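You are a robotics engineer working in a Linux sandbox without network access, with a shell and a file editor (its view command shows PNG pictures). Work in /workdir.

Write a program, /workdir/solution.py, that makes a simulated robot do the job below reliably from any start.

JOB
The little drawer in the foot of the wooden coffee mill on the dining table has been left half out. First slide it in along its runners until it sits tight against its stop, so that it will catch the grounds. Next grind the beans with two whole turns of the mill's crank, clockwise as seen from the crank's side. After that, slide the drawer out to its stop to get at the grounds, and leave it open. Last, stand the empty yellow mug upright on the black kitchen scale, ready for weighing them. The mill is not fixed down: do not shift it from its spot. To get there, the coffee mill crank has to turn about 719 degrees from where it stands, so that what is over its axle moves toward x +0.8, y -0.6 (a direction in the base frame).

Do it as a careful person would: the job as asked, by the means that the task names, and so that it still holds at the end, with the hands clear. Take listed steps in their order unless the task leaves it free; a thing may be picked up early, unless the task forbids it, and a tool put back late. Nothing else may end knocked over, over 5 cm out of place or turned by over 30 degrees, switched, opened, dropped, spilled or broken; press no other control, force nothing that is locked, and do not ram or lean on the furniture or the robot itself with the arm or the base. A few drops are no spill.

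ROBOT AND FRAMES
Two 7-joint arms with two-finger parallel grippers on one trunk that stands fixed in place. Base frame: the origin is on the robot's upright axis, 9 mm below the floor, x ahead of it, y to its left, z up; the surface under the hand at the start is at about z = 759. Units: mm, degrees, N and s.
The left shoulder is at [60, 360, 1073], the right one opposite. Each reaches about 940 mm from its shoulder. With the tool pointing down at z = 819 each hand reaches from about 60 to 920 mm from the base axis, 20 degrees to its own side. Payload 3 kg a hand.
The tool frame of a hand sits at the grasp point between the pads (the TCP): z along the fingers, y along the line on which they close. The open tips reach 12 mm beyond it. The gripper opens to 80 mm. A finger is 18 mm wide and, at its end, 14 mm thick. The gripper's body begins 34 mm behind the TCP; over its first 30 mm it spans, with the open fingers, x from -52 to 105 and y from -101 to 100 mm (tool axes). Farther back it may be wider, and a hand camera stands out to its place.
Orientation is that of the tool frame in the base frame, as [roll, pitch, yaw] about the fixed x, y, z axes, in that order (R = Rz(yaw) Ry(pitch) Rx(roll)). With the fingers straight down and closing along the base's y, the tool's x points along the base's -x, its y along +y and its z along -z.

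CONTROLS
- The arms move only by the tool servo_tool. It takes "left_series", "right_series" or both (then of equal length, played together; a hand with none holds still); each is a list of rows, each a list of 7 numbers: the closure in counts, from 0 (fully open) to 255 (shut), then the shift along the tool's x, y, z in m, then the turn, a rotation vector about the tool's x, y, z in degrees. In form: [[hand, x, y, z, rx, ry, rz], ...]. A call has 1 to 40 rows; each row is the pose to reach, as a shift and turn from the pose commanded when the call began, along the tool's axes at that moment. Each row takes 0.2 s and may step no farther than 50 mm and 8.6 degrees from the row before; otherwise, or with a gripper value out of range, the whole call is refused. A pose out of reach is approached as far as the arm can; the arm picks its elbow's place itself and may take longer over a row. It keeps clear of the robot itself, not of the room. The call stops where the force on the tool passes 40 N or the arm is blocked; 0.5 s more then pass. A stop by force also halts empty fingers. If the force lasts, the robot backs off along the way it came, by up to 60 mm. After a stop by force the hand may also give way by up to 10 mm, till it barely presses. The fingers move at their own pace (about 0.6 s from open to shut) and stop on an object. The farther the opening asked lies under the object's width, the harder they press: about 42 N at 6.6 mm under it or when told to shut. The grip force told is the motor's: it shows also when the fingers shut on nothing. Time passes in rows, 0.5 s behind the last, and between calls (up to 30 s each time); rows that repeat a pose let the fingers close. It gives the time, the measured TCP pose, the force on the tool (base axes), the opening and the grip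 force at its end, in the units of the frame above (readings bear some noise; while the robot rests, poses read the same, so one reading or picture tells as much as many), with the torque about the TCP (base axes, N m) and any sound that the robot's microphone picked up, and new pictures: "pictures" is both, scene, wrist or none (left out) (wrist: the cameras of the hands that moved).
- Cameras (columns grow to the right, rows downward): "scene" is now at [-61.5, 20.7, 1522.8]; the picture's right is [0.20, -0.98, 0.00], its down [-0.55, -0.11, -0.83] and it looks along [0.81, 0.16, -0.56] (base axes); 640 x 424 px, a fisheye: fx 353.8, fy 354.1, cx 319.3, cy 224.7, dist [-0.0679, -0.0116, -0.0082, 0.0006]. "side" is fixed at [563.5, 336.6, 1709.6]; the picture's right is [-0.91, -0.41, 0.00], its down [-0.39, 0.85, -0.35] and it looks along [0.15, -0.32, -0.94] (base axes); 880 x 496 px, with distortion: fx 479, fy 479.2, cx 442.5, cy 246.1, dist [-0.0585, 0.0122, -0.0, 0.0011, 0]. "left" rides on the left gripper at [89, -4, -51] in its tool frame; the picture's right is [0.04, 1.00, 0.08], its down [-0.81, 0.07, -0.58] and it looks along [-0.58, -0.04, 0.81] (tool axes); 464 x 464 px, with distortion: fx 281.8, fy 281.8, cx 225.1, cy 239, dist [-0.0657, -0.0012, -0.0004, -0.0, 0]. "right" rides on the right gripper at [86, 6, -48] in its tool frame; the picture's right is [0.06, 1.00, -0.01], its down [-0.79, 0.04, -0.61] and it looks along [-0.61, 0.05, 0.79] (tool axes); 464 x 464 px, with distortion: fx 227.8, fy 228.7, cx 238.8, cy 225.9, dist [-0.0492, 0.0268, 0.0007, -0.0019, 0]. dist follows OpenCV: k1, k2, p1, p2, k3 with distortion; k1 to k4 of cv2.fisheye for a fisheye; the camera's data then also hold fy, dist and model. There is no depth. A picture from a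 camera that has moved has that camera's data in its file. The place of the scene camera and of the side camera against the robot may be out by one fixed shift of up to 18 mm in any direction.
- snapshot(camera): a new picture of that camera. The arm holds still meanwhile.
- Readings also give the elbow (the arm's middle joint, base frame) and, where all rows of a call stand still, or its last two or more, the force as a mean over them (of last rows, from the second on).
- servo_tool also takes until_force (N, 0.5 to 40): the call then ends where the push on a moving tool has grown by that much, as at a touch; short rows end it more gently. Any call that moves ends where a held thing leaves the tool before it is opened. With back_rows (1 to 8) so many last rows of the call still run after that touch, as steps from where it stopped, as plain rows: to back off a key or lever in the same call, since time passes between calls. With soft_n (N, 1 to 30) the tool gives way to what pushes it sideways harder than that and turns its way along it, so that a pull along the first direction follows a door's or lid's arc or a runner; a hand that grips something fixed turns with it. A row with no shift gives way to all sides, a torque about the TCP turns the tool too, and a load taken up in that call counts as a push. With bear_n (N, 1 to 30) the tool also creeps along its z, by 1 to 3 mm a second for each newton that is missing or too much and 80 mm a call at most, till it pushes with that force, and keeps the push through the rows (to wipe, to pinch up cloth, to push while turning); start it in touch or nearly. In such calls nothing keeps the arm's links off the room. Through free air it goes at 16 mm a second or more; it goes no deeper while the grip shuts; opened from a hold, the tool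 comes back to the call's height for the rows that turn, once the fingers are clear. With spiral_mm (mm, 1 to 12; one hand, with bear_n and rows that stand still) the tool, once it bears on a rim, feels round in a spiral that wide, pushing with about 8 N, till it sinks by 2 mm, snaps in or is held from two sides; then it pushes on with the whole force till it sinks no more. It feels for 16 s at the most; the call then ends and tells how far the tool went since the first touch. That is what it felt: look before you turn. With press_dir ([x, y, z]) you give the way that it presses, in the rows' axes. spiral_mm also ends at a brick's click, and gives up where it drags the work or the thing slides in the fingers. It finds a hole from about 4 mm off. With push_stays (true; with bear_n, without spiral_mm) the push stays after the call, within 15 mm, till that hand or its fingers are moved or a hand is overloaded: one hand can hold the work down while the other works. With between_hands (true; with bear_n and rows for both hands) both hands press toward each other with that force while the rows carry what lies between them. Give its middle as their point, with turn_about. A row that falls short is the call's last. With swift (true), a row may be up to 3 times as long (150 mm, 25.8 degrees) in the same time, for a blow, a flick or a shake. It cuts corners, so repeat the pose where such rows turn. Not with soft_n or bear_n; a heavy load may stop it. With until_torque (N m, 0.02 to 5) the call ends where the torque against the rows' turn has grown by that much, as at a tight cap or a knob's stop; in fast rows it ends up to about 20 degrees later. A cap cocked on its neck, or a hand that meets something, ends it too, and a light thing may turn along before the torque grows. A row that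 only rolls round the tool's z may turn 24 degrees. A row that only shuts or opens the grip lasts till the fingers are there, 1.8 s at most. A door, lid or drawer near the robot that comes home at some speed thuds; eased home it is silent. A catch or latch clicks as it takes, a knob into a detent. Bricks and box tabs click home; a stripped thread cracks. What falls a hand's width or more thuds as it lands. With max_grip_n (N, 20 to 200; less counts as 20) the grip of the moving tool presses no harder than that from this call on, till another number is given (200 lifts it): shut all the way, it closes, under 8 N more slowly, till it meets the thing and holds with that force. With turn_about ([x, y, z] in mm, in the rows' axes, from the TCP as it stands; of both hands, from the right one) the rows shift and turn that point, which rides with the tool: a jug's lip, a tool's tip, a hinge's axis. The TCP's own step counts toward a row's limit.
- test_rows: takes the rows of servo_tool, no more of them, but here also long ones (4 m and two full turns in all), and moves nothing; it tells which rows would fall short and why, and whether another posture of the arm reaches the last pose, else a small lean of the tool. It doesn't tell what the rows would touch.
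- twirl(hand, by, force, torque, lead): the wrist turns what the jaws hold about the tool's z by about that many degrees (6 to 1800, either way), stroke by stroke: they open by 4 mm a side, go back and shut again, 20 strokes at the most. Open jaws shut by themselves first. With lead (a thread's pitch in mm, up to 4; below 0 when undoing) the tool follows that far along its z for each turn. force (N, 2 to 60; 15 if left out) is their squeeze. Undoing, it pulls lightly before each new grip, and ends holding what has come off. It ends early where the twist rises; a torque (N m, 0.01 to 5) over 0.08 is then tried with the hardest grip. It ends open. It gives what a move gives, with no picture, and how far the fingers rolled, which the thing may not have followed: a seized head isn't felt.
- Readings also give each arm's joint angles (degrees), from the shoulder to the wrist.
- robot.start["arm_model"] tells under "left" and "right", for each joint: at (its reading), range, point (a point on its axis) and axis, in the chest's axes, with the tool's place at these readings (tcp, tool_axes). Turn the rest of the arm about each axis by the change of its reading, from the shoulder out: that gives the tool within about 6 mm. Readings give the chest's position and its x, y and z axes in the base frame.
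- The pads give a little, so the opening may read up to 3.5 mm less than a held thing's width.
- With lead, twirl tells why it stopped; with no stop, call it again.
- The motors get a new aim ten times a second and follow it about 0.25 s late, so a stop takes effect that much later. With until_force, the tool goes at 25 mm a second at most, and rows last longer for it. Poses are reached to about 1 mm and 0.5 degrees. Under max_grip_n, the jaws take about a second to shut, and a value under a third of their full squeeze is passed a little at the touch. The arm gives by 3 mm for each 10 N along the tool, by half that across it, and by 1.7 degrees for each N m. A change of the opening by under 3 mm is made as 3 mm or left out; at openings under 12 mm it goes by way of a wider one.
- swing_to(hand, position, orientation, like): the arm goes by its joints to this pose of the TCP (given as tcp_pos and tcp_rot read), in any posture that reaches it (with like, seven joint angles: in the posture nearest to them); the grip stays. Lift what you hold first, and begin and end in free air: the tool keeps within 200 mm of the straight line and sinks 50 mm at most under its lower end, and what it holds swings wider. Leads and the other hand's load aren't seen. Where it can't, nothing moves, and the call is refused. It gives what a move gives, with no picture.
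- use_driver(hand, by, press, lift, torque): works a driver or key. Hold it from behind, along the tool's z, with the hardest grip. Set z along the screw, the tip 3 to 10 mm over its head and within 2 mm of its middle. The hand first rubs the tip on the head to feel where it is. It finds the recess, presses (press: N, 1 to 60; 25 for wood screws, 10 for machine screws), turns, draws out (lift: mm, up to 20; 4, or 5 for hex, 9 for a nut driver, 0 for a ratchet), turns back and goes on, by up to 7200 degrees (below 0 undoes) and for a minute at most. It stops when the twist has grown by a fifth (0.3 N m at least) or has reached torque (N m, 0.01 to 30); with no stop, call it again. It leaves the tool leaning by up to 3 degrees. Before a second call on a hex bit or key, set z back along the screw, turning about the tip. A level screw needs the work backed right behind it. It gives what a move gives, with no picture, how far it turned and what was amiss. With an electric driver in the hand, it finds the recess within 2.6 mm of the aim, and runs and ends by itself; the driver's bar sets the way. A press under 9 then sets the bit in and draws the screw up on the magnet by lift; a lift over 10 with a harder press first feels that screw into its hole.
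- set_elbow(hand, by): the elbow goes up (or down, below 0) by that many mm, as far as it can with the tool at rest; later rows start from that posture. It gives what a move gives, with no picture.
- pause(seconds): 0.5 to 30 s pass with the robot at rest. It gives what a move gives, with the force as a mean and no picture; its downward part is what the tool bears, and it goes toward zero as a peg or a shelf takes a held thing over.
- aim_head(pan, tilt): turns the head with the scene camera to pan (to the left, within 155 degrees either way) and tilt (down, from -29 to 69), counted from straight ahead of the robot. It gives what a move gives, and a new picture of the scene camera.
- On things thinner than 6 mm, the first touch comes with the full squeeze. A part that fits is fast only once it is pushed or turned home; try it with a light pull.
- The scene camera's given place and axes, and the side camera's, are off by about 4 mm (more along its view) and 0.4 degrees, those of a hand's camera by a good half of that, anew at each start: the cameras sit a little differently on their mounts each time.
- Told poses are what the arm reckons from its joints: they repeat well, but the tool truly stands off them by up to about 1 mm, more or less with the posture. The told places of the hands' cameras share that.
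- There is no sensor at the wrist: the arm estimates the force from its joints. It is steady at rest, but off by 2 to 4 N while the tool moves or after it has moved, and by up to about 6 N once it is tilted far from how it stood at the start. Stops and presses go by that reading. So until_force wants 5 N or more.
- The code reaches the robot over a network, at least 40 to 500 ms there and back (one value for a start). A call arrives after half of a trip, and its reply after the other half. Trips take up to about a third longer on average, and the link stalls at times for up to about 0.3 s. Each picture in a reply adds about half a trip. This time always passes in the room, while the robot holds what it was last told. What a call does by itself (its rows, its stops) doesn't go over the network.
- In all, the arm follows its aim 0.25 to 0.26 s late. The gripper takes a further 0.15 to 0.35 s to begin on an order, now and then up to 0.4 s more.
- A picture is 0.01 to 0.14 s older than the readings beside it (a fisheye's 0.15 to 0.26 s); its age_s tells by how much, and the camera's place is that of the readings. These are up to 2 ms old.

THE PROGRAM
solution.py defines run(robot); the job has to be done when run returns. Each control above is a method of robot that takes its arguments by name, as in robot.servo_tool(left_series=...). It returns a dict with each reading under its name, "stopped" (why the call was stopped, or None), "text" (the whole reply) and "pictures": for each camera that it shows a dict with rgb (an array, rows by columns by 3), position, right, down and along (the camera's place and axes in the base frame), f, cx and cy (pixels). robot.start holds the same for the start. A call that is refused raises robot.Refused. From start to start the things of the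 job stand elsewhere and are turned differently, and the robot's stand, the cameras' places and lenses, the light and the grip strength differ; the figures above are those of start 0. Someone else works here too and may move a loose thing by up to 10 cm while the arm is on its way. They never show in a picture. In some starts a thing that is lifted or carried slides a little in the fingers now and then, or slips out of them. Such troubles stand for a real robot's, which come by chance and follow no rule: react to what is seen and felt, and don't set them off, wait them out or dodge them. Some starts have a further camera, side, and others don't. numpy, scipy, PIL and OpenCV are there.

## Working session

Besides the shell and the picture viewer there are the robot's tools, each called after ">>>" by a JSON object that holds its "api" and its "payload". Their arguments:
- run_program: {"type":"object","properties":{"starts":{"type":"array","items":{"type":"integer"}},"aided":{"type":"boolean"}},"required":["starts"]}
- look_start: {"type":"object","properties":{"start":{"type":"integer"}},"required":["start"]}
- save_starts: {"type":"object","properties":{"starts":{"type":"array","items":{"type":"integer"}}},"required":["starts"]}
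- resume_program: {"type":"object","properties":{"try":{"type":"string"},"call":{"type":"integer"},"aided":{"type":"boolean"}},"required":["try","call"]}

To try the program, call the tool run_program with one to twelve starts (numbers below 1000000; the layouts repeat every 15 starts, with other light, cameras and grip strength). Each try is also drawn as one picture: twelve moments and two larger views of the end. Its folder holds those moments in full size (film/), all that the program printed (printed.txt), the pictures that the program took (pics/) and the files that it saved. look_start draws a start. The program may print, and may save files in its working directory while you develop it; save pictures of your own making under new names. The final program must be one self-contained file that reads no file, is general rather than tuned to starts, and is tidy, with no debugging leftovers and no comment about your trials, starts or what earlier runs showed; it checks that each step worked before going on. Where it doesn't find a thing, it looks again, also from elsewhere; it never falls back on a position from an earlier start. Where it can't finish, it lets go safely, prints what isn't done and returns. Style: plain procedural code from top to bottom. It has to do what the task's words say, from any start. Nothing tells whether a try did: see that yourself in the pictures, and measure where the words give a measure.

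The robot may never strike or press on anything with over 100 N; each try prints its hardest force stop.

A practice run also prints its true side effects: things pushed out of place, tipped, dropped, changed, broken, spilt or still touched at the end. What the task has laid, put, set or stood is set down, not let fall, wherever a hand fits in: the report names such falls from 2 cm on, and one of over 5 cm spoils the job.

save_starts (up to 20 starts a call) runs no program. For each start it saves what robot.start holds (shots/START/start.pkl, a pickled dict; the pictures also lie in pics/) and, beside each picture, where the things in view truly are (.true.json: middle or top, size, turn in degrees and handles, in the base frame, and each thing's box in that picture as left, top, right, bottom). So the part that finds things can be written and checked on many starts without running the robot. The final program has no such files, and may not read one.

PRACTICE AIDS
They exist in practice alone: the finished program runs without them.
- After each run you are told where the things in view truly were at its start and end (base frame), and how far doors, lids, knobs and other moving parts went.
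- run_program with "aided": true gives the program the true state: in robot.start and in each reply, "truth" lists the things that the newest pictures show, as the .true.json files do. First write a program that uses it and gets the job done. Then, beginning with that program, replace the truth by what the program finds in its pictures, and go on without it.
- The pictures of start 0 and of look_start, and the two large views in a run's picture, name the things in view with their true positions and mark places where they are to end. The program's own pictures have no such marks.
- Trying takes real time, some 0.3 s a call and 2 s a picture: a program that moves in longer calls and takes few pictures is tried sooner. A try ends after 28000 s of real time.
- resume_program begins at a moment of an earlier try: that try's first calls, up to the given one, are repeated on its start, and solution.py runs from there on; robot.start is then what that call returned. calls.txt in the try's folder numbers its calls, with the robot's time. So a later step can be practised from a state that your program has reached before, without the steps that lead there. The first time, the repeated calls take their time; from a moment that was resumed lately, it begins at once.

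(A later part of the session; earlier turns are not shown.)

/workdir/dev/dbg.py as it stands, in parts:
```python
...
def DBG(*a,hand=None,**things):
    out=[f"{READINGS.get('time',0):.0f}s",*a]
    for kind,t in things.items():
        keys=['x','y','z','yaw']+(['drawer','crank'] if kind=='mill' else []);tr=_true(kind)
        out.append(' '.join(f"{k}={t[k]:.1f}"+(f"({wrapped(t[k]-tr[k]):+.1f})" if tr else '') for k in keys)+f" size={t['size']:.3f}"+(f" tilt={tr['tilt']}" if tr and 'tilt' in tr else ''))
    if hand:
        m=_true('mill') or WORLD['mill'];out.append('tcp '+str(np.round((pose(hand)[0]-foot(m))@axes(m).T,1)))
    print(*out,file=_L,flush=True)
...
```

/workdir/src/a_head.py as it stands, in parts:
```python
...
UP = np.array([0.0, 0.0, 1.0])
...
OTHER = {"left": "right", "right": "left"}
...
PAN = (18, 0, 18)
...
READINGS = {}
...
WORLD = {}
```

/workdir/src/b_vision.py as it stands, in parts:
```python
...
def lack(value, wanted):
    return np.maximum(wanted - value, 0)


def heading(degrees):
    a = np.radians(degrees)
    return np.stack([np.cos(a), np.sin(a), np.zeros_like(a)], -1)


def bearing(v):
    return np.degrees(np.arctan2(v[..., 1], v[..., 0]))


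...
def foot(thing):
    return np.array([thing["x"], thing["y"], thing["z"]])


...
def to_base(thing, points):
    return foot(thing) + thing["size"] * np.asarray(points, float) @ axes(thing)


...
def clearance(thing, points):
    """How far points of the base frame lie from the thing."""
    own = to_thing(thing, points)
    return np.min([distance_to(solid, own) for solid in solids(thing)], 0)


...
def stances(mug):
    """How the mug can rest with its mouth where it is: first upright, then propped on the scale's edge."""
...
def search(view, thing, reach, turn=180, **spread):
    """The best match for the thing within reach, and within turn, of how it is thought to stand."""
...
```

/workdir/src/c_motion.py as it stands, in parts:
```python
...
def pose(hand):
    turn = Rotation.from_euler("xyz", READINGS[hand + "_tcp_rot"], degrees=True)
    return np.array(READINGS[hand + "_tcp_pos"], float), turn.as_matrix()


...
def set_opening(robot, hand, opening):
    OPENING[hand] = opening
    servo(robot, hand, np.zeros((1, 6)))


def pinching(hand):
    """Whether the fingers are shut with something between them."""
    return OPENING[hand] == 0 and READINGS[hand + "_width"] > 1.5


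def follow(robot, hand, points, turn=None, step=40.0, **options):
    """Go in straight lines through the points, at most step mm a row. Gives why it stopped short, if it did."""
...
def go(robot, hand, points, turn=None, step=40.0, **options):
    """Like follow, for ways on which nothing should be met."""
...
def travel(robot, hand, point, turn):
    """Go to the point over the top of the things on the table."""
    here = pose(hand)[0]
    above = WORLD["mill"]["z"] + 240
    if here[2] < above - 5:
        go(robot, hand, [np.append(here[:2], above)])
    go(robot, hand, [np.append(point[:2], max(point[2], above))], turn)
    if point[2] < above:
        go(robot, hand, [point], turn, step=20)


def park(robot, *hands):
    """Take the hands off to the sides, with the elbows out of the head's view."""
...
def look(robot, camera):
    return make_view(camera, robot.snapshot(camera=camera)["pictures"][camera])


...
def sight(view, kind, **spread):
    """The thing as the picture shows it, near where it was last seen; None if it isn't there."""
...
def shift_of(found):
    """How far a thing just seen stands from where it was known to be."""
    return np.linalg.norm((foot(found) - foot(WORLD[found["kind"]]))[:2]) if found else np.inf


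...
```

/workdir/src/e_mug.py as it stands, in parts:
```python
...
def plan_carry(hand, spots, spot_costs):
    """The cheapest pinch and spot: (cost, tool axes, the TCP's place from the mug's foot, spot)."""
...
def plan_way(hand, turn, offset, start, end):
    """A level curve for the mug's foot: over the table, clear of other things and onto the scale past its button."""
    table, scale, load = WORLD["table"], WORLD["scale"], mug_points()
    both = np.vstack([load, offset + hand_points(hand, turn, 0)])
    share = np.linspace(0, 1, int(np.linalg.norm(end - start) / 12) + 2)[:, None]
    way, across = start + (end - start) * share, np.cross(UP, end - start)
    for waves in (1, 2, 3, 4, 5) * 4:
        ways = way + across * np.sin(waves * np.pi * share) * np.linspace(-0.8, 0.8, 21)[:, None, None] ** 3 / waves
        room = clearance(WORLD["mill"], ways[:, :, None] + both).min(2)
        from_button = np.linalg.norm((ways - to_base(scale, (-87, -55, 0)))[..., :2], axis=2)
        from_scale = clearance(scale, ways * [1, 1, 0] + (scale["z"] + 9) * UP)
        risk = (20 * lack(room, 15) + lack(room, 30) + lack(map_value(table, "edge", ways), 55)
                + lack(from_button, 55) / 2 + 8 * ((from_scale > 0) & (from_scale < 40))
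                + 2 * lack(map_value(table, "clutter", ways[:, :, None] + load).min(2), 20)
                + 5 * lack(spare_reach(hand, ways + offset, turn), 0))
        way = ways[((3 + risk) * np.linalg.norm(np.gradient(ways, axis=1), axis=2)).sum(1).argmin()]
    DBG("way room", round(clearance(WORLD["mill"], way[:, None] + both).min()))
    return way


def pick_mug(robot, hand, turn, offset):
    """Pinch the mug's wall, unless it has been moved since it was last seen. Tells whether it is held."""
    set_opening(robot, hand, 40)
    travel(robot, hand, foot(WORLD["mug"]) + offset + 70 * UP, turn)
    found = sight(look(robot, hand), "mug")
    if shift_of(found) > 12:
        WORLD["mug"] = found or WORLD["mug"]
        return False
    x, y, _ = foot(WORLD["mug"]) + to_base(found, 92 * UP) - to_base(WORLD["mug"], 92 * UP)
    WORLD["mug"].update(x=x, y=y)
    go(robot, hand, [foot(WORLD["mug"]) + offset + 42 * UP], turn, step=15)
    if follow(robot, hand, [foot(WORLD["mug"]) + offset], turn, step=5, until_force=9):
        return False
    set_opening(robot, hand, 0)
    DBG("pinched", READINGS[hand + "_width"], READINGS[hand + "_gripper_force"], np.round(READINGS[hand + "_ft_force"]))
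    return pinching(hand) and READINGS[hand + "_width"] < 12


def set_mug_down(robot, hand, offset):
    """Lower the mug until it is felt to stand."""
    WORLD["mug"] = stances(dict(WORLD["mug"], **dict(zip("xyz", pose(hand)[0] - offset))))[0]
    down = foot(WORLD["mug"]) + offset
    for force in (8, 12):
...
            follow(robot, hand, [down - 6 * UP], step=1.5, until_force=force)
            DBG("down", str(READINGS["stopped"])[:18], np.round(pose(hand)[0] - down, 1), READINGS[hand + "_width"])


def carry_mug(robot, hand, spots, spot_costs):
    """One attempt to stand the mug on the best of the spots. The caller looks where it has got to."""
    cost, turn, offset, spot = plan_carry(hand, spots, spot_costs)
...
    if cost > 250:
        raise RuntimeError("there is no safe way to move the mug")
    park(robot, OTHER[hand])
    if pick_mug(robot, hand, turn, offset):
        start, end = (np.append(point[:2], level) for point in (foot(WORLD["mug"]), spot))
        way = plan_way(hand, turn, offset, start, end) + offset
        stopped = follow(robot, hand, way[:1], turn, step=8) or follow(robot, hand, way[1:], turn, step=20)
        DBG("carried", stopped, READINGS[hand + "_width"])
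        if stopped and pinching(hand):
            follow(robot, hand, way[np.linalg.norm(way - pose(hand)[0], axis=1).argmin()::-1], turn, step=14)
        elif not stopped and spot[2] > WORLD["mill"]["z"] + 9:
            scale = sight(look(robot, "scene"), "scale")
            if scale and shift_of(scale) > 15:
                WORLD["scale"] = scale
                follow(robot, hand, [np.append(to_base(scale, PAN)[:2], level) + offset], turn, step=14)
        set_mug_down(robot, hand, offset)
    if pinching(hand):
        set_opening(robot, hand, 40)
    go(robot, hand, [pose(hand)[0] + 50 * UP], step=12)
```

View /workdir/dev/m1.png

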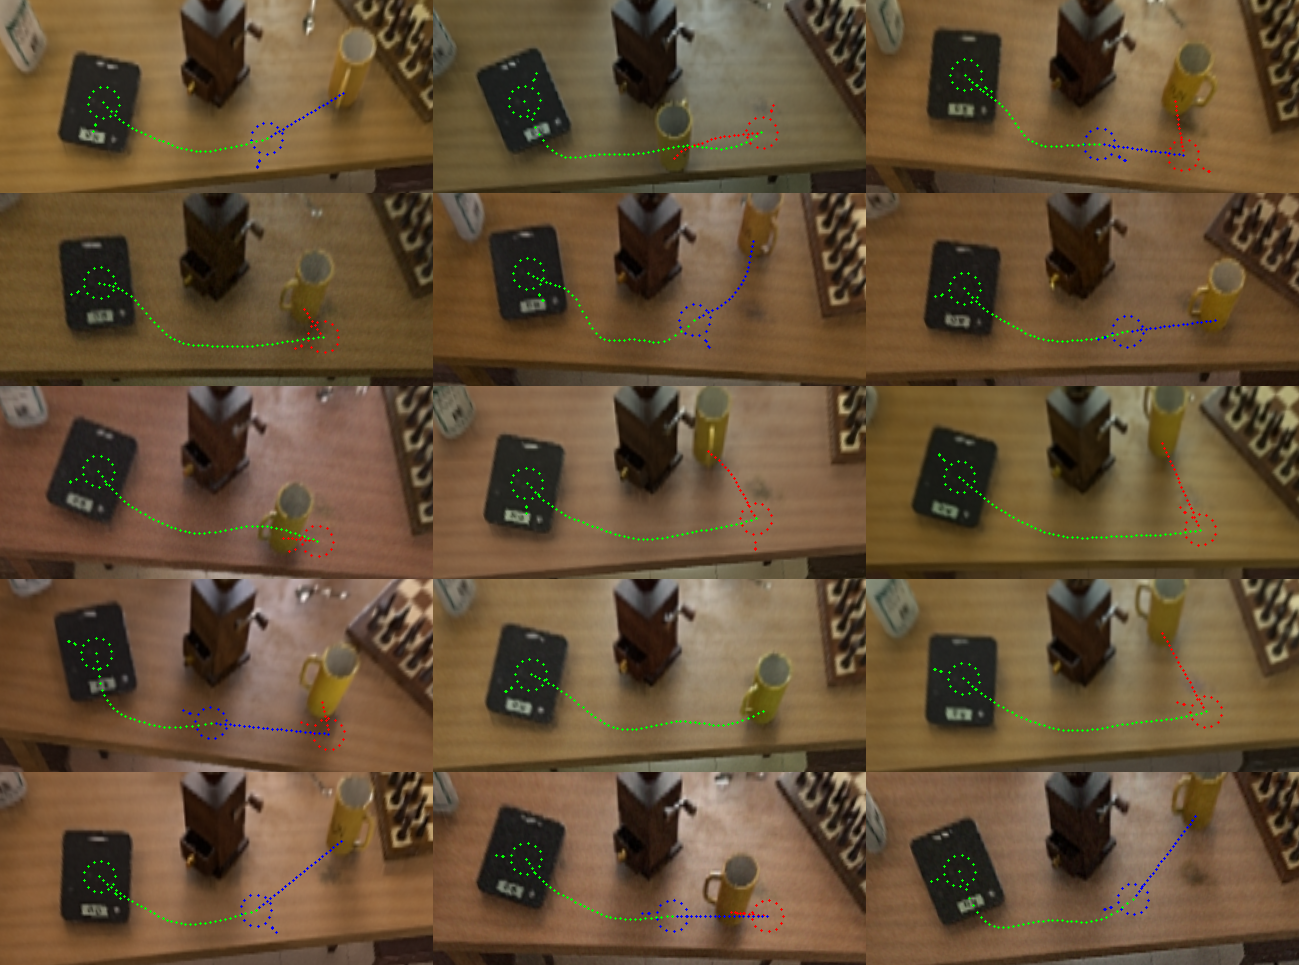

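```bash
cd /workdir && python3 - <<'E'
def sub(f,a,b):
    s=open(f).read(); assert s.count(a)==1,(f,a,s.count(a)); open(f,'w').write(s.replace(a,b))
f='src/e_mug.py'
sub(f,'''risk = (20 * lack(room, 15) + lack(room, 30) + lack(map''','''risk = (20 * lack(room, 15) + lack(room, 30) + lack(room, 42) / 3 + lack(map''')
sub(f,'''    DBG("way room", round(clearance(WORLD["mill"], way[:, None] + both).min()))
''','''    room = clearance(WORLD["mill"], way[:, None] + both).min(1)
    DBG("way room", round(room.min()))
    if room.min() < min(room[0], 10) - 4:
        raise RuntimeError("there is no free way for the mug")
''')
s=open(f).read();a=s[s.index('def carry_mug'):]
sub(f,a,'''def carry_mug(robot, hand, spots, spot_costs):
    """One attempt to stand the mug on the best of the spots. The caller looks where it has got to."""
    cost, turn, offset, spot = plan_carry(hand, spots, spot_costs)
    DBG("plan", hand, round(cost), "az", round(bearing(-turn[:, 0])), "tilt", round(np.degrees(np.arccos(-turn[2, 2]))), np.round(offset), np.round(spot))
    if cost > 250:
        raise RuntimeError("there is no safe grip on the mug")
    level = max(WORLD["mug"]["z"], spot[2]) + 25
    way = plan_way(hand, turn, offset, at_height(foot(WORLD["mug"]), level), at_height(spot, level)) + offset
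    park(robot, OTHER[hand])
    if pick_mug(robot, hand, turn, offset):
        stopped = (follow(robot, hand, [at_height(pose(hand)[0], way[0, 2])], turn, step=8)
                   or follow(robot, hand, way[1:], turn, step=20))
        DBG("carried", stopped, READINGS[hand + "_width"])
        if not pinching(hand):
            print("The mug has slipped out of the fingers.")
        elif stopped:
            follow(robot, hand, way[np.linalg.norm(way - pose(hand)[0], axis=1).argmin()::-1], turn, step=20)
        elif spot[2] > WORLD["mill"]["z"] + 9:
            scale = sight(look(robot, "scene"), "scale")
            if scale and shift_of(scale) > 15:
                WORLD["scale"] = scale
                follow(robot, hand, [at_height(to_base(scale, PAN), level) + offset], turn, step=14)
        set_mug_down(robot, hand, offset)
    if pinching(hand):
        set_opening(robot, hand, 40)
    go(robot, hand, [pose(hand)[0] + 50 * UP], step=12)
''')
sub(f,'''ways * [1, 1, 0] + (scale["z"] + 9) * UP)''','''at_height(ways, scale["z"] + 9))''')
sub(f,'''        WORLD["mug"] = found or WORLD["mug"]
''','''        print("The mug isn't where it stood.")
        WORLD["mug"] = found or WORLD["mug"]
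''')
s=open(f).read();a=s[s.index('def set_mug_down'):s.index('def carry_mug')]
sub(f,a,'''def set_mug_down(robot, hand, offset):
    """Lower the mug, if it is still held, until it is felt to stand."""
    x, y, _ = pose(hand)[0] - offset
    WORLD["mug"] = stances(dict(WORLD["mug"], x=x, y=y))[0]
    down = at_height(pose(hand)[0], WORLD["mug"]["z"] + offset[2])
    if pinching(hand):
        follow(robot, hand, [down - 6 * UP], step=1.5, until_force=8)
        DBG("down", str(READINGS["stopped"])[:18], np.round(pose(hand)[0] - down, 1), READINGS[hand + "_width"])
    if pinching(hand) and pose(hand)[0][2] > down[2] + 8:
        print("The mug touches down early: it may have slid in the fingers.")
        follow(robot, hand, [down - 6 * UP], step=1.5, until_force=12)
        DBG("down", str(READINGS["stopped"])[:18], np.round(pose(hand)[0] - down, 1), READINGS[hand + "_width"])


''')
sub('src/b_vision.py','''def heading(''','''def at_height(points, z):
    return points * [1, 1, 0] + z * UP


def heading(''')
f='src/c_motion.py'
sub(f,'np.append(here[:2], above)','at_height(here, above)')
sub(f,'np.append(point[:2], max(point[2], above))','at_height(point, max(point[2], above))')
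E
dev/build.sh dev
```

```text
1090 solution.py
```

>>> {"api": "run_program", "payload": {"starts": [50,51,54,55,56,57,58,59,60,61,62,64], "aided": true}}

```text
start 50: the program ran to its end; ended at 406 s after 196 calls; force stops 0; side effects: none; picture: runs/017_start50/film.png
truly, at the start (base frame, mm): coffee mill drawer middle [802.0, 78.0, 781.0], slid to 34.1 (shut 0.0, open 65.0); coffee mill crank middle [811.0, -25.0, 847.0], turned to 1.4 degrees (shut 0.0, open 360.0); mug middle [701.0, -263.0, 799.0], turned 105.0 degrees; kitchen scale pan top [785.0, 345.0, 771.0], turned -97.0 degrees; kitchen scale tare button middle [675.0, 303.0, 772.0], slid to -0.0 (shut 0.0, open 2.0); kitchen scale middle [768.0, 347.0, 762.0], turned -97.0 degrees; coffee mill middle [833.0, 49.0, 839.0], turned -133.0 degrees; chess king middle [838.0, -425.0, 802.0], turned -126.0 degrees; chess queen middle [811.0, -462.0, 799.0], turned -126.0 degrees; chess bishop middle [865.0, -389.0, 795.0], turned -126.0 degrees; chess bishop middle [785.0, -498.0, 795.0], turned -126.0 degrees; chess knight middle [891.0, -353.0, 792.0], turned -126.0 degrees; chess rook middle [918.0, -317.0, 789.0], turned -126.0 degrees; chess knight middle [758.0, -534.0, 792.0], turned -126.0 degrees
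truly, at the end (base frame, mm): coffee mill drawer middle [780.0, 99.0, 781.0], slid to 65.0 (shut 0.0, open 65.0); coffee mill crank middle [811.0, -25.0, 843.0], turned to 727.8 degrees (shut 0.0, open 360.0); mug middle [782.0, 359.0, 817.0], turned 102.0 degrees; kitchen scale pan top [785.0, 345.0, 771.0], turned -97.0 degrees; chess rook middle [731.0, -570.0, 789.0], turned -126.0 degrees; kitchen scale tare button middle [675.0, 303.0, 772.0], slid to -0.0 (shut 0.0, open 2.0); chess knight middle [758.0, -534.0, 792.0], turned -126.0 degrees
truly, parts that move: coffee mill drawer slides from 0 (shut) to 65 (open) mm: 34.1 at the start, -0 to 65 on the way, 65 at the end; coffee mill crank turns from 0 (shut) to 360 (open) degrees: 1.4 at the start, 1.4 to 727.8 on the way, 727.8 at the end; kitchen scale tare button slides from 0 (shut) to 2 (open) mm: -0 at the start, -0 to -0 on the way, -0 at the end; spray bottle trigger turns from 0 (shut) to 20 (open) degrees: -0 at the start, -0 to -0 on the way, -0 at the end
Done: shut the drawer
Done: turn the crank twice
Done: open the drawer
Done: stand the mug on the scale
Done: check that the drawer is open

start 51: the program ran to its end; ended at 527 s after 228 calls; force stops 0; side effects: none; picture: runs/017_start51/film.png
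truly, at the start (base frame, mm): coffee mill drawer middle [804.0, -18.0, 771.0], slid to 30.0 (shut 0.0, open 65.0); coffee mill crank middle [800.0, -118.0, 837.0], turned to 1.4 degrees (shut 0.0, open 360.0); mug middle [634.0, -196.0, 789.0], turned 110.0 degrees; kitchen scale pan top [807.0, 249.0, 761.0], turned -110.0 degrees; coffee mill middle [829.0, -47.0, 829.0], turned -139.0 degrees; kitchen scale tare button middle [690.0, 234.0, 762.0], slid to -0.0 (shut 0.0, open 2.0); chess rook middle [696.0, -570.0, 779.0], turned -168.0 degrees; chess knight middle [740.0, -560.0, 782.0], turned -168.0 degrees; kitchen scale middle [790.0, 256.0, 752.0], turned -110.0 degrees; chess bishop middle [784.0, -551.0, 785.0], turned -168.0 degrees; chess queen middle [828.0, -542.0, 789.0], turned -168.0 degrees; chess pawn middle [706.0, -614.0, 776.0], turned 102.0 degrees; chess king middle [872.0, -532.0, 792.0], turned -168.0 degrees; chess pawn middle [750.0, -604.0, 776.0], turned 102.0 degrees; chess pawn middle [794.0, -595.0, 776.0], turned 102.0 degrees
truly, at the end (base frame, mm): coffee mill drawer middle [780.0, 8.0, 771.0], slid to 64.9 (shut 0.0, open 65.0); coffee mill crank middle [799.0, -118.0, 834.0], turned to 725.3 degrees (shut 0.0, open 360.0); mug middle [797.0, 265.0, 807.0], turned 109.0 degrees; kitchen scale pan top [807.0, 249.0, 761.0], turned -110.0 degrees; chess rook middle [696.0, -570.0, 779.0], turned -168.0 degrees; chess pawn middle [706.0, -614.0, 776.0], turned 102.0 degrees; chess knight middle [740.0, -560.0, 782.0], turned -168.0 degrees
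truly, parts that move: coffee mill drawer slides from 0 (shut) to 65 (open) mm: 30 at the start, -0 to 64.9 on the way, 64.9 at the end; coffee mill crank turns from 0 (shut) to 360 (open) degrees: 1.4 at the start, 1.4 to 725.3 on the way, 725.3 at the end; kitchen scale tare button slides from 0 (shut) to 2 (open) mm: -0 at the start, -0 to -0 on the way, -0 at the end; spray bottle trigger turns from 0 (shut) to 20 (open) degrees: -0 at the start, -0 to -0 on the way, -0 at the end
Done: shut the drawer
Done: turn the crank twice
Done: open the drawer
Done: stand the mug on the scale
Done: check that the drawer is open

start 54: the program ran to its end; ended at 432 s after 214 calls; force stops 0; side effects: none; picture: runs/017_start54/film.png
truly, at the start (base frame, mm): coffee mill drawer middle [807.0, -64.0, 768.0], slid to 27.1 (shut 0.0, open 65.0); coffee mill crank middle [795.0, -162.0, 834.0], turned to 1.4 degrees (shut 0.0, open 360.0); mug middle [719.0, -338.0, 786.0], turned 66.0 degrees; kitchen scale pan top [833.0, 209.0, 758.0], turned -78.0 degrees; kitchen scale tare button middle [743.0, 134.0, 759.0], slid to -0.0 (shut 0.0, open 2.0); kitchen scale middle [816.0, 205.0, 749.0], turned -78.0 degrees; coffee mill middle [829.0, -92.0, 826.0], turned -142.0 degrees; spray bottle trigger middle [1019.0, 333.0, 965.0], turned to -0.0 degrees (shut 0.0, open 20.0)
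truly, at the end (base frame, mm): coffee mill drawer middle [783.0, -34.0, 768.0], slid to 65.0 (shut 0.0, open 65.0); coffee mill crank middle [795.0, -162.0, 832.0], turned to 725.1 degrees (shut 0.0, open 360.0); mug middle [836.0, 225.0, 804.0], turned 68.0 degrees; kitchen scale pan top [833.0, 209.0, 758.0], turned -78.0 degrees
truly, parts that move: coffee mill drawer slides from 0 (shut) to 65 (open) mm: 27.1 at the start, -0 to 65 on the way, 65 at the end; coffee mill crank turns from 0 (shut) to 360 (open) degrees: 1.4 at the start, 1.4 to 725.1 on the way, 725.1 at the end; kitchen scale tare button slides from 0 (shut) to 2 (open) mm: -0 at the start, -0 to -0 on the way, -0 at the end; spray bottle trigger turns from 0 (shut) to 20 (open) degrees: -0 at the start, -0 to -0 on the way, -0 at the end
The mug isn't where it stood.
Done: shut the drawer
Done: turn the crank twice
Done: open the drawer
Done: stand the mug on the scale
Done: check that the drawer is open

start 55: the program ran to its end; ended at 366 s after 179 calls; force stops 0; side effects: none; picture: runs/017_start55/film.png
truly, at the start (base frame, mm): coffee mill drawer middle [787.0, 61.0, 781.0], slid to 31.9 (shut 0.0, open 65.0); coffee mill crank middle [799.0, -41.0, 848.0], turned to 1.4 degrees (shut 0.0, open 360.0); mug middle [668.0, -234.0, 800.0], turned 124.0 degrees; kitchen scale pan top [770.0, 331.0, 772.0], turned -103.0 degrees; kitchen scale tare button middle [656.0, 301.0, 773.0], slid to -0.0 (shut 0.0, open 2.0); kitchen scale middle [752.0, 335.0, 763.0], turned -103.0 degrees; coffee mill middle [818.0, 34.0, 839.0], turned -131.0 degrees
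truly, at the end (base frame, mm): coffee mill drawer middle [763.0, 82.0, 781.0], slid to 65.0 (shut 0.0, open 65.0); coffee mill crank middle [800.0, -42.0, 845.0], turned to 726.4 degrees (shut 0.0, open 360.0); mug middle [758.0, 343.0, 818.0], turned 123.0 degrees; kitchen scale pan top [770.0, 331.0, 772.0], turned -103.0 degrees; kitchen scale tare button middle [656.0, 301.0, 773.0], slid to -0.0 (shut 0.0, open 2.0)
truly, parts that move: coffee mill drawer slides from 0 (shut) to 65 (open) mm: 31.9 at the start, 0 to 65 on the way, 65 at the end; coffee mill crank turns from 0 (shut) to 360 (open) degrees: 1.4 at the start, 1.4 to 726.4 on the way, 726.4 at the end; kitchen scale tare button slides from 0 (shut) to 2 (open) mm: -0 at the start, -0 to -0 on the way, -0 at the end; spray bottle trigger turns from 0 (shut) to 20 (open) degrees: -0 at the start, -0 to -0 on the way, -0 at the end
Done: shut the drawer
Done: turn the crank twice
Done: open the drawer
Done: stand the mug on the scale
Done: check that the drawer is open

start 56: the program ran to its end; ended at 417 s after 201 calls; force stops 0; side effects: none; picture: runs/017_start56/film.png
truly, at the start (base frame, mm): coffee mill drawer middle [751.0, 60.0, 771.0], slid to 30.0 (shut 0.0, open 65.0); coffee mill crank middle [761.0, -40.0, 838.0], turned to 1.4 degrees (shut 0.0, open 360.0); mug middle [842.0, -146.0, 790.0], turned 72.0 degrees; kitchen scale pan top [721.0, 332.0, 762.0], turned -93.0 degrees; kitchen scale tare button middle [614.0, 283.0, 763.0], slid to -0.0 (shut 0.0, open 2.0); kitchen scale middle [703.0, 333.0, 753.0], turned -93.0 degrees; spray bottle trigger middle [901.0, 465.0, 969.0], turned to -0.0 degrees (shut 0.0, open 20.0); spray bottle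 middle [871.0, 486.0, 878.0], turned 146.0 degrees; coffee mill middle [780.0, 35.0, 829.0], turned -131.0 degrees; chess rook middle [771.0, -445.0, 780.0], turned -161.0 degrees
truly, at the end (base frame, mm): coffee mill drawer middle [725.0, 83.0, 771.0], slid to 65.0 (shut 0.0, open 65.0); coffee mill crank middle [761.0, -40.0, 836.0], turned to 724.9 degrees (shut 0.0, open 360.0); mug middle [727.0, 347.0, 808.0], turned 67.0 degrees
truly, parts that move: coffee mill drawer slides from 0 (shut) to 65 (open) mm: 30 at the start, -0 to 65 on the way, 65 at the end; coffee mill crank turns from 0 (shut) to 360 (open) degrees: 1.4 at the start, 1.4 to 724.9 on the way, 724.9 at the end; kitchen scale tare button slides from 0 (shut) to 2 (open) mm: -0 at the start, -0 to -0 on the way, -0 at the end; spray bottle trigger turns from 0 (shut) to 20 (open) degrees: -0 at the start, -0 to -0 on the way, -0 at the end
Done: shut the drawer
Done: turn the crank twice
Done: open the drawer
Done: stand the mug on the scale
Done: check that the drawer is open

start 57: the program ran to its end; ended at 409 s after 189 calls; force stops 0; side effects: none; picture: runs/017_start57/film.png
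truly, at the start (base frame, mm): coffee mill drawer middle [805.0, 70.0, 768.0], slid to 34.0 (shut 0.0, open 65.0); coffee mill crank middle [822.0, -32.0, 835.0], turned to 1.4 degrees (shut 0.0, open 360.0); mug middle [841.0, -281.0, 786.0], turned -137.0 degrees; kitchen scale pan top [768.0, 336.0, 758.0], turned -92.0 degrees; kitchen scale tare button middle [662.0, 286.0, 759.0], slid to -0.0 (shut 0.0, open 2.0); kitchen scale middle [750.0, 337.0, 749.0], turned -92.0 degrees; coffee mill middle [838.0, 44.0, 826.0], turned -129.0 degrees; chess rook middle [851.0, -413.0, 776.0], turned -171.0 degrees; chess knight middle [895.0, -405.0, 779.0], turned -171.0 degrees; chess pawn middle [858.0, -457.0, 773.0], turned 99.0 degrees; chess bishop middle [940.0, -398.0, 782.0], turned -171.0 degrees
truly, at the end (base frame, mm): coffee mill drawer middle [781.0, 89.0, 768.0], slid to 65.0 (shut 0.0, open 65.0); coffee mill crank middle [822.0, -32.0, 832.0], turned to 726.0 degrees (shut 0.0, open 360.0); mug middle [752.0, 326.0, 804.0], turned -141.0 degrees; kitchen scale pan top [768.0, 336.0, 758.0], turned -92.0 degrees
truly, parts that move: coffee mill drawer slides from 0 (shut) to 65 (open) mm: 34 at the start, -0 to 65 on the way, 65 at the end; coffee mill crank turns from 0 (shut) to 360 (open) degrees: 1.4 at the start, 1.4 to 726 on the way, 726 at the end; kitchen scale tare button slides from 0 (shut) to 2 (open) mm: -0 at the start, -0 to -0 on the way, -0 at the end; spray bottle trigger turns from 0 (shut) to 20 (open) degrees: -0 at the start, -0 to -0 on the way, -0 at the end
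Done: shut the drawer
Done: turn the crank twice
Done: open the drawer
Done: stand the mug on the scale
Done: check that the drawer is open

start 58: the program ran to its end; ended at 436 s after 211 calls; force stops 0; side effects: none; picture: runs/017_start58/film.png
truly, at the start (base frame, mm): coffee mill drawer middle [818.0, 17.0, 786.0], slid to 30.0 (shut 0.0, open 65.0); coffee mill crank middle [819.0, -84.0, 853.0], turned to 1.4 degrees (shut 0.0, open 360.0); mug middle [688.0, -195.0, 805.0], turned 84.0 degrees; kitchen scale pan top [819.0, 298.0, 777.0], turned -107.0 degrees; kitchen scale tare button middle [703.0, 276.0, 778.0], slid to -0.0 (shut 0.0, open 2.0); kitchen scale middle [802.0, 303.0, 768.0], turned -107.0 degrees; coffee mill middle [845.0, -10.0, 844.0], turned -136.0 degrees; spray bottle trigger middle [949.0, 476.0, 984.0], turned to -0.0 degrees (shut 0.0, open 20.0); chess queen middle [851.0, -489.0, 805.0], turned -145.0 degrees; chess bishop middle [814.0, -515.0, 801.0], turned -145.0 degrees; chess king middle [889.0, -464.0, 808.0], turned -145.0 degrees; chess knight middle [777.0, -540.0, 798.0], turned -145.0 degrees; chess bishop middle [926.0, -438.0, 801.0], turned -145.0 degrees
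truly, at the end (base frame, mm): coffee mill drawer middle [794.0, 42.0, 786.0], slid to 65.0 (shut 0.0, open 65.0); coffee mill crank middle [819.0, -84.0, 850.0], turned to 726.8 degrees (shut 0.0, open 360.0); mug middle [821.0, 315.0, 823.0], turned 76.0 degrees; kitchen scale pan top [819.0, 298.0, 777.0], turned -107.0 degrees; chess rook middle [740.0, -566.0, 795.0], turned -145.0 degrees
truly, parts that move: coffee mill drawer slides from 0 (shut) to 65 (open) mm: 30 at the start, 0 to 65 on the way, 65 at the end; coffee mill crank turns from 0 (shut) to 360 (open) degrees: 1.4 at the start, 1.4 to 726.8 on the way, 726.8 at the end; kitchen scale tare button slides from 0 (shut) to 2 (open) mm: -0 at the start, -0 to -0 on the way, -0 at the end; spray bottle trigger turns from 0 (shut) to 20 (open) degrees: -0 at the start, -0 to -0 on the way, -0 at the end
Done: shut the drawer
Done: turn the crank twice
Done: open the drawer
Done: stand the mug on the scale
Done: check that the drawer is open

start 59: the program ran to its end; ended at 508 s after 204 calls; force stops 0; side effects: none; picture: runs/017_start59/film.png
truly, at the start (base frame, mm): coffee mill drawer middle [763.0, 73.0, 777.0], slid to 31.8 (shut 0.0, open 65.0); coffee mill crank middle [776.0, -28.0, 843.0], turned to 1.4 degrees (shut 0.0, open 360.0); mug middle [867.0, -217.0, 795.0], turned 110.0 degrees; kitchen scale pan top [737.0, 355.0, 767.0], turned -68.0 degrees; kitchen scale tare button middle [661.0, 265.0, 768.0], slid to -0.0 (shut 0.0, open 2.0); kitchen scale middle [720.0, 348.0, 758.0], turned -68.0 degrees; coffee mill middle [794.0, 48.0, 835.0], turned -129.0 degrees; spray bottle trigger middle [867.0, 563.0, 975.0], turned to -0.0 degrees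 (shut 0.0, open 20.0); chess rook middle [757.0, -468.0, 785.0], turned -156.0 degrees; chess knight middle [798.0, -450.0, 788.0], turned -156.0 degrees; spray bottle middle [831.0, 560.0, 884.0], turned -175.0 degrees; chess bishop middle [839.0, -431.0, 791.0], turned -156.0 degrees
truly, at the end (base frame, mm): coffee mill drawer middle [737.0, 94.0, 777.0], slid to 64.9 (shut 0.0, open 65.0); coffee mill crank middle [776.0, -28.0, 842.0], turned to 724.5 degrees (shut 0.0, open 360.0); mug middle [730.0, 372.0, 813.0], turned 105.0 degrees; spray bottle trigger middle [867.0, 563.0, 975.0], turned to -0.0 degrees (shut 0.0, open 20.0); chess rook middle [757.0, -468.0, 785.0], turned -156.0 degrees
truly, parts that move: coffee mill drawer slides from 0 (shut) to 65 (open) mm: 31.8 at the start, -0 to 65 on the way, 64.9 at the end; coffee mill crank turns from 0 (shut) to 360 (open) degrees: 1.4 at the start, 1.4 to 724.5 on the way, 724.5 at the end; kitchen scale tare button slides from 0 (shut) to 2 (open) mm: -0 at the start, -0 to -0 on the way, -0 at the end; spray bottle trigger turns from 0 (shut) to 20 (open) degrees: -0 at the start, -0 to -0 on the way, -0 at the end
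Done: shut the drawer
Done: turn the crank twice
Done: open the drawer
The mug touches down early: it may have slid in the fingers.
Done: stand the mug on the scale
Done: check that the drawer is open

start 60: the program ran to its end; ended at 389 s after 193 calls; force stops 0; side effects: none; picture: runs/017_start60/film.png
truly, at the start (base frame, mm): coffee mill drawer middle [780.0, 61.0, 787.0], slid to 30.0 (shut 0.0, open 65.0); coffee mill crank middle [793.0, -39.0, 853.0], turned to 1.4 degrees (shut 0.0, open 360.0); mug middle [750.0, -273.0, 805.0], turned 160.0 degrees; kitchen scale pan top [745.0, 319.0, 777.0], turned -102.0 degrees; kitchen scale tare button middle [632.0, 286.0, 778.0], slid to -0.0 (shut 0.0, open 2.0); kitchen scale middle [728.0, 322.0, 768.0], turned -102.0 degrees; coffee mill middle [810.0, 36.0, 845.0], turned -129.0 degrees; spray bottle trigger middle [901.0, 481.0, 984.0], turned to -0.0 degrees (shut 0.0, open 20.0); chess rook middle [744.0, -494.0, 795.0], turned -144.0 degrees
truly, at the end (base frame, mm): coffee mill drawer middle [753.0, 82.0, 787.0], slid to 65.0 (shut 0.0, open 65.0); coffee mill crank middle [793.0, -39.0, 850.0], turned to 727.2 degrees (shut 0.0, open 360.0); mug middle [726.0, 325.0, 823.0], turned 156.0 degrees; kitchen scale pan top [745.0, 319.0, 777.0], turned -102.0 degrees; kitchen scale tare button middle [632.0, 286.0, 778.0], slid to -0.0 (shut 0.0, open 2.0); chess rook middle [744.0, -494.0, 795.0], turned -144.0 degrees
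truly, parts that move: coffee mill drawer slides from 0 (shut) to 65 (open) mm: 30 at the start, -0 to 65 on the way, 65 at the end; coffee mill crank turns from 0 (shut) to 360 (open) degrees: 1.4 at the start, 1.4 to 727.2 on the way, 727.2 at the end; kitchen scale tare button slides from 0 (shut) to 2 (open) mm: -0 at the start, -0 to -0 on the way, -0 at the end; spray bottle trigger turns from 0 (shut) to 20 (open) degrees: -0 at the start, -0 to -0 on the way, -0 at the end
Done: shut the drawer
Done: turn the crank twice
Done: open the drawer
Done: stand the mug on the scale
Done: check that the drawer is open

start 61: the program ran to its end; ended at 393 s after 195 calls; force stops 0; side effects: none; picture: runs/017_start61/film.png
truly, at the start (base frame, mm): coffee mill drawer middle [805.0, 79.0, 768.0], slid to 30.0 (shut 0.0, open 65.0); coffee mill crank middle [815.0, -22.0, 835.0], turned to 1.4 degrees (shut 0.0, open 360.0); mug middle [647.0, -15.0, 787.0], turned -23.0 degrees; kitchen scale pan top [772.0, 366.0, 759.0], turned -67.0 degrees; kitchen scale tare button middle [698.0, 275.0, 760.0], slid to -0.0 (shut 0.0, open 2.0); kitchen scale middle [755.0, 359.0, 750.0], turned -67.0 degrees; coffee mill middle [834.0, 54.0, 826.0], turned -131.0 degrees
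truly, at the end (base frame, mm): coffee mill drawer middle [778.0, 101.0, 768.0], slid to 65.0 (shut 0.0, open 65.0); coffee mill crank middle [815.0, -22.0, 833.0], turned to 724.6 degrees (shut 0.0, open 360.0); mug middle [786.0, 356.0, 805.0], turned -25.0 degrees; kitchen scale pan top [772.0, 366.0, 759.0], turned -67.0 degrees; chess rook middle [727.0, -513.0, 777.0], turned -148.0 degrees
truly, parts that move: coffee mill drawer slides from 0 (shut) to 65 (open) mm: 30 at the start, -0 to 65 on the way, 65 at the end; coffee mill crank turns from 0 (shut) to 360 (open) degrees: 1.4 at the start, 1.4 to 724.6 on the way, 724.6 at the end; kitchen scale tare button slides from 0 (shut) to 2 (open) mm: -0 at the start, -0 to -0 on the way, -0 at the end; spray bottle trigger turns from 0 (shut) to 20 (open) degrees: -0 at the start, -0 to -0 on the way, -0 at the end
Done: shut the drawer
Done: turn the crank twice
Done: open the drawer
Done: stand the mug on the scale
Done: check that the drawer is open

start 62: the program ran to its end; ended at 435 s after 218 calls; force stops 0; side effects: none; picture: runs/017_start62/film.png
truly, at the start (base frame, mm): coffee mill drawer middle [738.0, -89.0, 776.0], slid to 28.2 (shut 0.0, open 65.0); coffee mill crank middle [730.0, -189.0, 843.0], turned to 1.4 degrees (shut 0.0, open 360.0); mug middle [688.0, -366.0, 794.0], turned -123.0 degrees; kitchen scale pan top [765.0, 174.0, 766.0], turned -95.0 degrees; kitchen scale tare button middle [656.0, 128.0, 767.0], slid to -0.0 (shut 0.0, open 2.0); kitchen scale middle [747.0, 175.0, 757.0], turned -95.0 degrees; spray bottle trigger middle [906.0, 354.0, 974.0], turned to -0.0 degrees (shut 0.0, open 20.0); spray bottle middle [870.0, 361.0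, 883.0], turned 170.0 degrees; coffee mill middle [762.0, -118.0, 834.0], turned -141.0 degrees; chess rook middle [662.0, -619.0, 784.0], turned -166.0 degrees; chess knight middle [706.0, -608.0, 787.0], turned -166.0 degrees; chess bishop middle [750.0, -598.0, 790.0], turned -166.0 degrees; chess pawn middle [673.0, -663.0, 781.0], turned 104.0 degrees; chess queen middle [793.0, -587.0, 794.0], turned -166.0 degrees; chess pawn middle [717.0, -652.0, 781.0], turned 104.0 degrees
truly, at the end (base frame, mm): coffee mill drawer middle [715.0, -61.0, 776.0], slid to 65.0 (shut 0.0, open 65.0); coffee mill crank middle [730.0, -188.0, 839.0], turned to 726.7 degrees (shut 0.0, open 360.0); mug middle [751.0, 160.0, 812.0], turned -120.0 degrees; kitchen scale pan top [765.0, 174.0, 766.0], turned -95.0 degrees; chess rook middle [662.0, -619.0, 784.0], turned -166.0 degrees; chess knight middle [706.0, -608.0, 787.0], turned -166.0 degrees; chess pawn middle [673.0, -663.0, 781.0], turned 104.0 degrees
truly, parts that move: coffee mill drawer slides from 0 (shut) to 65 (open) mm: 28.2 at the start, -0 to 65 on the way, 65 at the end; coffee mill crank turns from 0 (shut) to 360 (open) degrees: 1.4 at the start, 1.4 to 726.7 on the way, 726.7 at the end; kitchen scale tare button slides from 0 (shut) to 2 (open) mm: -0 at the start, -0 to -0 on the way, -0 at the end; spray bottle trigger turns from 0 (shut) to 20 (open) degrees: -0 at the start, -0 to -0 on the way, -0 at the end
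Done: shut the drawer
Done: turn the crank twice
Done: open the drawer
The mug isn't where it stood.
Done: stand the mug on the scale
Done: check that the drawer is open

start 64: the program ran to its end; ended at 517 s after 205 calls; force stops 0; side effects: none; picture: runs/017_start64/film.png
truly, at the start (base frame, mm): coffee mill drawer middle [731.0, 19.0, 784.0], slid to 30.0 (shut 0.0, open 65.0); coffee mill crank middle [729.0, -82.0, 850.0], turned to 1.4 degrees (shut 0.0, open 360.0); mug middle [809.0, -279.0, 802.0], turned -152.0 degrees; kitchen scale pan top [746.0, 293.0, 774.0], turned -81.0 degrees; kitchen scale tare button middle [652.0, 223.0, 775.0], slid to -0.0 (shut 0.0, open 2.0); coffee mill middle [757.0, -10.0, 842.0], turned -137.0 degrees; chess knight middle [726.0, -475.0, 795.0], turned -170.0 degrees; kitchen scale middle [729.0, 290.0, 765.0], turned -81.0 degrees; chess rook middle [682.0, -483.0, 792.0], turned -170.0 degrees; chess bishop middle [771.0, -468.0, 798.0], turned -170.0 degrees; chess queen middle [815.0, -460.0, 802.0], turned -170.0 degrees; chess king middle [859.0, -452.0, 805.0], turned -170.0 degrees; chess pawn middle [690.0, -527.0, 789.0], turned 100.0 degrees; chess pawn middle [734.0, -520.0, 789.0], turned 100.0 degrees; chess pawn middle [778.0, -512.0, 789.0], turned 100.0 degrees; teaspoon middle [950.0, -298.0, 763.0], turned 120.0 degrees
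truly, at the end (base frame, mm): coffee mill drawer middle [708.0, 44.0, 784.0], slid to 65.0 (shut 0.0, open 65.0); coffee mill crank middle [729.0, -82.0, 846.0], turned to 727.8 degrees (shut 0.0, open 360.0); mug middle [733.0, 286.0, 820.0], turned -147.0 degrees; kitchen scale pan top [746.0, 293.0, 774.0], turned -81.0 degrees; chess rook middle [682.0, -483.0, 792.0], turned -170.0 degrees; chess pawn middle [690.0, -527.0, 789.0], turned 100.0 degrees; chess knight middle [726.0, -475.0, 795.0], turned -170.0 degrees; chess pawn middle [734.0, -520.0, 789.0], turned 100.0 degrees; chess bishop middle [771.0, -468.0, 798.0], turned -170.0 degrees
truly, parts that move: coffee mill drawer slides from 0 (shut) to 65 (open) mm: 30 at the start, 0 to 65 on the way, 65 at the end; coffee mill crank turns from 0 (shut) to 360 (open) degrees: 1.4 at the start, 1.4 to 727.8 on the way, 727.8 at the end; kitchen scale tare button slides from 0 (shut) to 2 (open) mm: -0 at the start, -0 to -0 on the way, -0 at the end; spray bottle trigger turns from 0 (shut) to 20 (open) degrees: -0 at the start, -0 to -0 on the way, -0 at the end
Done: shut the drawer
Done: turn the crank twice
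Done: open the drawer
Done: stand the mug on the scale
Done: check that the drawer is open
```

```bash
cd /workdir && cat > dev/margins.py <<'E'
import re,glob,sys,collections,numpy as np
S=collections.defaultdict(list)
for f in sorted(sum([glob.glob(f'/workdir/runs/{p}/log.txt') for p in sys.argv[1:]],[])):
    n=f.split('start')[1].split('/')[0];prev=''
    for l in open(f):
        w=l.split();e=dict((k,float(v)) for k,v in re.findall(r'(\w+)=[-\d.]+\(([-+\d.]+)\)',l));val=dict((k,float(v)) for k,v in re.findall(r'(\w+)=([-\d.]+)',l))
        if w[1]=='sight':
            S[f'match {w[2]} {"scene" if w[3]=="scene" else "hand"}'].append((float(w[4]),n))
            if e and w[2]!='mill':S[f'err {w[2]} {"scene" if w[3]=="scene" else "hand"}'].append((round(np.hypot(e['x'],e['y']),1),n))
        if w[1]=='head': S['head '+w[2]].append((float(w[4]),n))
        if w[1]=='measure':
            S['measure min'].append((min(map(float,re.search(r'\[(.*?)\]',l)[1].split())),n))
            if e:S['measure z'].append((e['z'],n))
        if w[1]=='read' and w[2]=='drawer' and prev in('pushed','pulled'): S['after '+prev].append((val['drawer'],n))
        if w[1]=='read' and w[2]=='crank' and e: S['crank err'].append((e['crank'],n))
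        if w[1]=='stroke' and w[3]!='None': S['stroke stop'].append((float(w[2]),n))
        if w[1]=='hold': S['hold fz'].append((float(re.search(r'\[(.*?)\]',l)[1].split()[2]),n))
        if w[1]=='!!': print(n,l[:150])
        if w[1]!='sight':prev=w[1]
    t=open(f).read()
    for k in('pushed','pulled','stroke','plan '):S['n '+k].append((t.count(k),n))
for k,v in sorted(S.items()):
    v.sort();print(k,len(v),' '.join(f'{a}@{b}' for a,b in v[:4]),'...',' '.join(f'{a}@{b}' for a,b in v[-4:]))
E
python3 dev/margins.py '014_*' '017_*'; grep -vE 'sight mill|swung|read|touch|hold' runs/017_start51/log.txt | cut -c1-130 | tail -32
```

```text
32 415s !! left stopped in row 5 (left hand): the held thing left the tool; the commanded pose is now the measured one []

after pulled 24 64.4@38 64.5@37 64.6@33 64.8@44 ... 66.0@42 66.0@55 66.1@60 66.3@31
after pushed 24 -1.3@58 -1.3@61 -1.3@64 -1.1@41 ... -0.1@56 -0.1@62 -0.0@33 0.0@40
crank err 144 -1.8@54 -1.5@55 -1.4@55 -1.3@40 ... 1.5@58 1.6@55 2.1@50 2.7@50
err mug hand 159 0.1@54 0.2@60 0.3@33 0.3@41 ... 7.0@31 10.6@44 11.0@54 11.3@41
err mug scene 208 0.0@33 0.2@33 0.2@33 0.2@33 ... 45.7@64 45.8@64 49.1@64 50.2@64
err scale hand 52 0.3@33 0.4@31 0.4@37 0.4@40 ... 1.5@54 1.7@42 1.9@57 2.7@57
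err scale scene 24 0.3@41 0.9@59 1.3@54 1.4@40 ... 4.7@50 5.7@51 5.8@33 8.4@44
head mill 24 0.33@38 0.34@58 0.34@60 0.36@30 ... 0.4@55 0.4@62 0.41@33 0.41@44
head mug 24 0.36@50 0.37@34 0.4@40 0.42@37 ... 0.51@51 0.51@56 0.51@60 0.55@33
head scale 24 0.57@37 0.6@43 0.62@32 0.63@31 ... 0.66@51 0.66@56 0.66@64 0.67@41
hold fz 72 24.0@31 24.0@34 24.0@37 24.0@38 ... 26.0@60 26.0@61 26.0@64 26.0@64
match mill hand 336 0.39@58 0.39@58 0.4@58 0.4@58 ... 0.61@61 0.62@54 0.62@61 0.63@57
match mill scene 24 0.34@60 0.35@58 0.36@30 0.36@32 ... 0.4@33 0.4@54 0.4@55 0.41@44
match mug hand 159 0.31@60 0.34@31 0.4@50 0.42@34 ... 0.71@62 0.73@51 0.74@38 0.76@33
match mug scene 208 0.11@64 0.16@64 0.18@64 0.18@64 ... 0.55@33 0.55@41 0.55@41 0.55@41
match scale hand 52 0.54@54 0.58@64 0.59@43 0.61@58 ... 0.78@51 0.79@30 0.79@55 0.8@42
match scale scene 24 0.47@62 0.48@54 0.49@33 0.49@43 ... 0.55@64 0.56@50 0.58@57 0.61@42
measure min 24 0.37@31 0.42@58 0.43@60 0.44@32 ... 0.51@43 0.52@51 0.52@61 0.53@33
measure z 24 -1.5@44 -1.3@37 -0.9@61 -0.6@30 ... 1.8@58 2.4@62 2.5@42 2.5@56
n plan  24 1@40 1@55 2@31 2@33 ... 4@37 4@51 4@54 4@62
n pulled 24 1@30 1@31 1@32 1@33 ... 1@60 1@61 1@62 1@64
n pushed 24 1@30 1@31 1@32 1@33 ... 1@60 1@61 1@62 1@64
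n stroke 24 5@30 5@31 5@32 5@33 ... 5@60 5@61 5@62 5@64
256s stroke 490.0 None [-0. -3. -0.] tcp [11.4 84.2 61.9]
263s sight mug scene 0.5 x=631.8(-1.9) y=-286.5(-0.2) z=743.2(+0.2) yaw=114.0(+4.0) size=0.981 tilt=0
279s stroke 615.0 None [-3.  1.  1.] tcp [ 14.4  84.6 122.9]
285s sight mug scene 0.5 x=631.7(-2.0) y=-286.5(-0.2) z=743.2(+0.2) yaw=114.0(+4.0) size=0.981 tilt=0
301s stroke 724.6625285342495 None [-3.  1. -1.] tcp [-54.9  85.7 114.6]
324s sight mug scene 0.48 x=632.0(-1.7) y=-287.2(-0.9) z=743.2(+0.2) yaw=108.0(-2.0) size=0.981 tilt=0
358s gripped 13.3 [ 4. -0.  1.] tcp [74.6  0.1 39. ]
365s pulled stopped in row 12  13.3 [-0. -1.  1.] tcp [1.392e+02 1.000e-01 3.940e+01]
389s sight mug right 0.62 x=633.4(-0.2) y=-285.1(+1.2) z=743.2(+0.2) yaw=108.0(-2.0) size=0.988 tilt=0
397s sight scale left 0.78 x=788.7(-1.3) y=255.6(+0.5) z=743.2(+0.2) yaw=-20.6(-0.6) size=0.991
397s plan left 40 az -63 tilt 24 [-33. -17.  79.] [805. 249. 761.]
397s way room 42
408s sight mug left 0.48 x=633.7(+0.0) y=-285.7(+0.6) z=743.2(+0.2) yaw=114.0(+4.0) size=0.988 tilt=0
416s pinched 0.0 20.1 [ 2. -0. -1.]
431s sight mug right 0.66 x=676.3(-0.1) y=-358.1(+0.3) z=743.2(+0.2) yaw=108.0(-1.0) size=0.984 tilt=0
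431s plan right 7 az 0 tilt 0 [  0. -37.  73.] [660. -89. 743.]
431s way room 62
443s sight mug right 0.56 x=676.1(-0.3) y=-358.0(+0.4) z=743.2(+0.2) yaw=108.0(-1.0) size=0.984 tilt=0
450s pinched 5.5 26.9 [-1. -0.  2.]
457s carried None 5.5
462s down stopped in row 21  [0.7 0.4 1.1] 5.5
469s sight mug right 0.63 x=660.7(-0.0) y=-90.6(+0.7) z=743.2(+0.2) yaw=108.0(-2.0) size=0.996 tilt=0
476s sight scale left 0.78 x=788.9(-1.1) y=255.7(+0.5) z=743.2(+0.2) yaw=-20.6(-0.6) size=0.990
476s plan left 9 az -37 tilt 0 [-22. -30.  74.] [806. 249. 761.]
476s way room 42
485s sight mug left 0.55 x=660.6(-0.1) y=-91.0(+0.3) z=743.2(+0.2) yaw=108.0(-2.0) size=0.996 tilt=0
492s pinched 5.9 27.4 [ 1. -1.  2.]
501s carried None 5.9
501s sight scale scene 0.51 x=784.5(-5.6) y=256.2(+1.0) z=743.2(+0.2) yaw=-20.6(-0.6) size=0.990
507s down stopped in row 21  [ 1.1 -0.4  0.8] 5.9
514s sight mug left 0.73 x=802.8(-0.5) y=247.5(+1.0) z=761.2(+0.2) yaw=108.0(-1.0) size=0.999 tilt=0
516s sight scale left 0.64 x=788.9(-1.1) y=255.5(+0.4) z=743.2(+0.2) yaw=-20.6(-0.6) size=0.992
```

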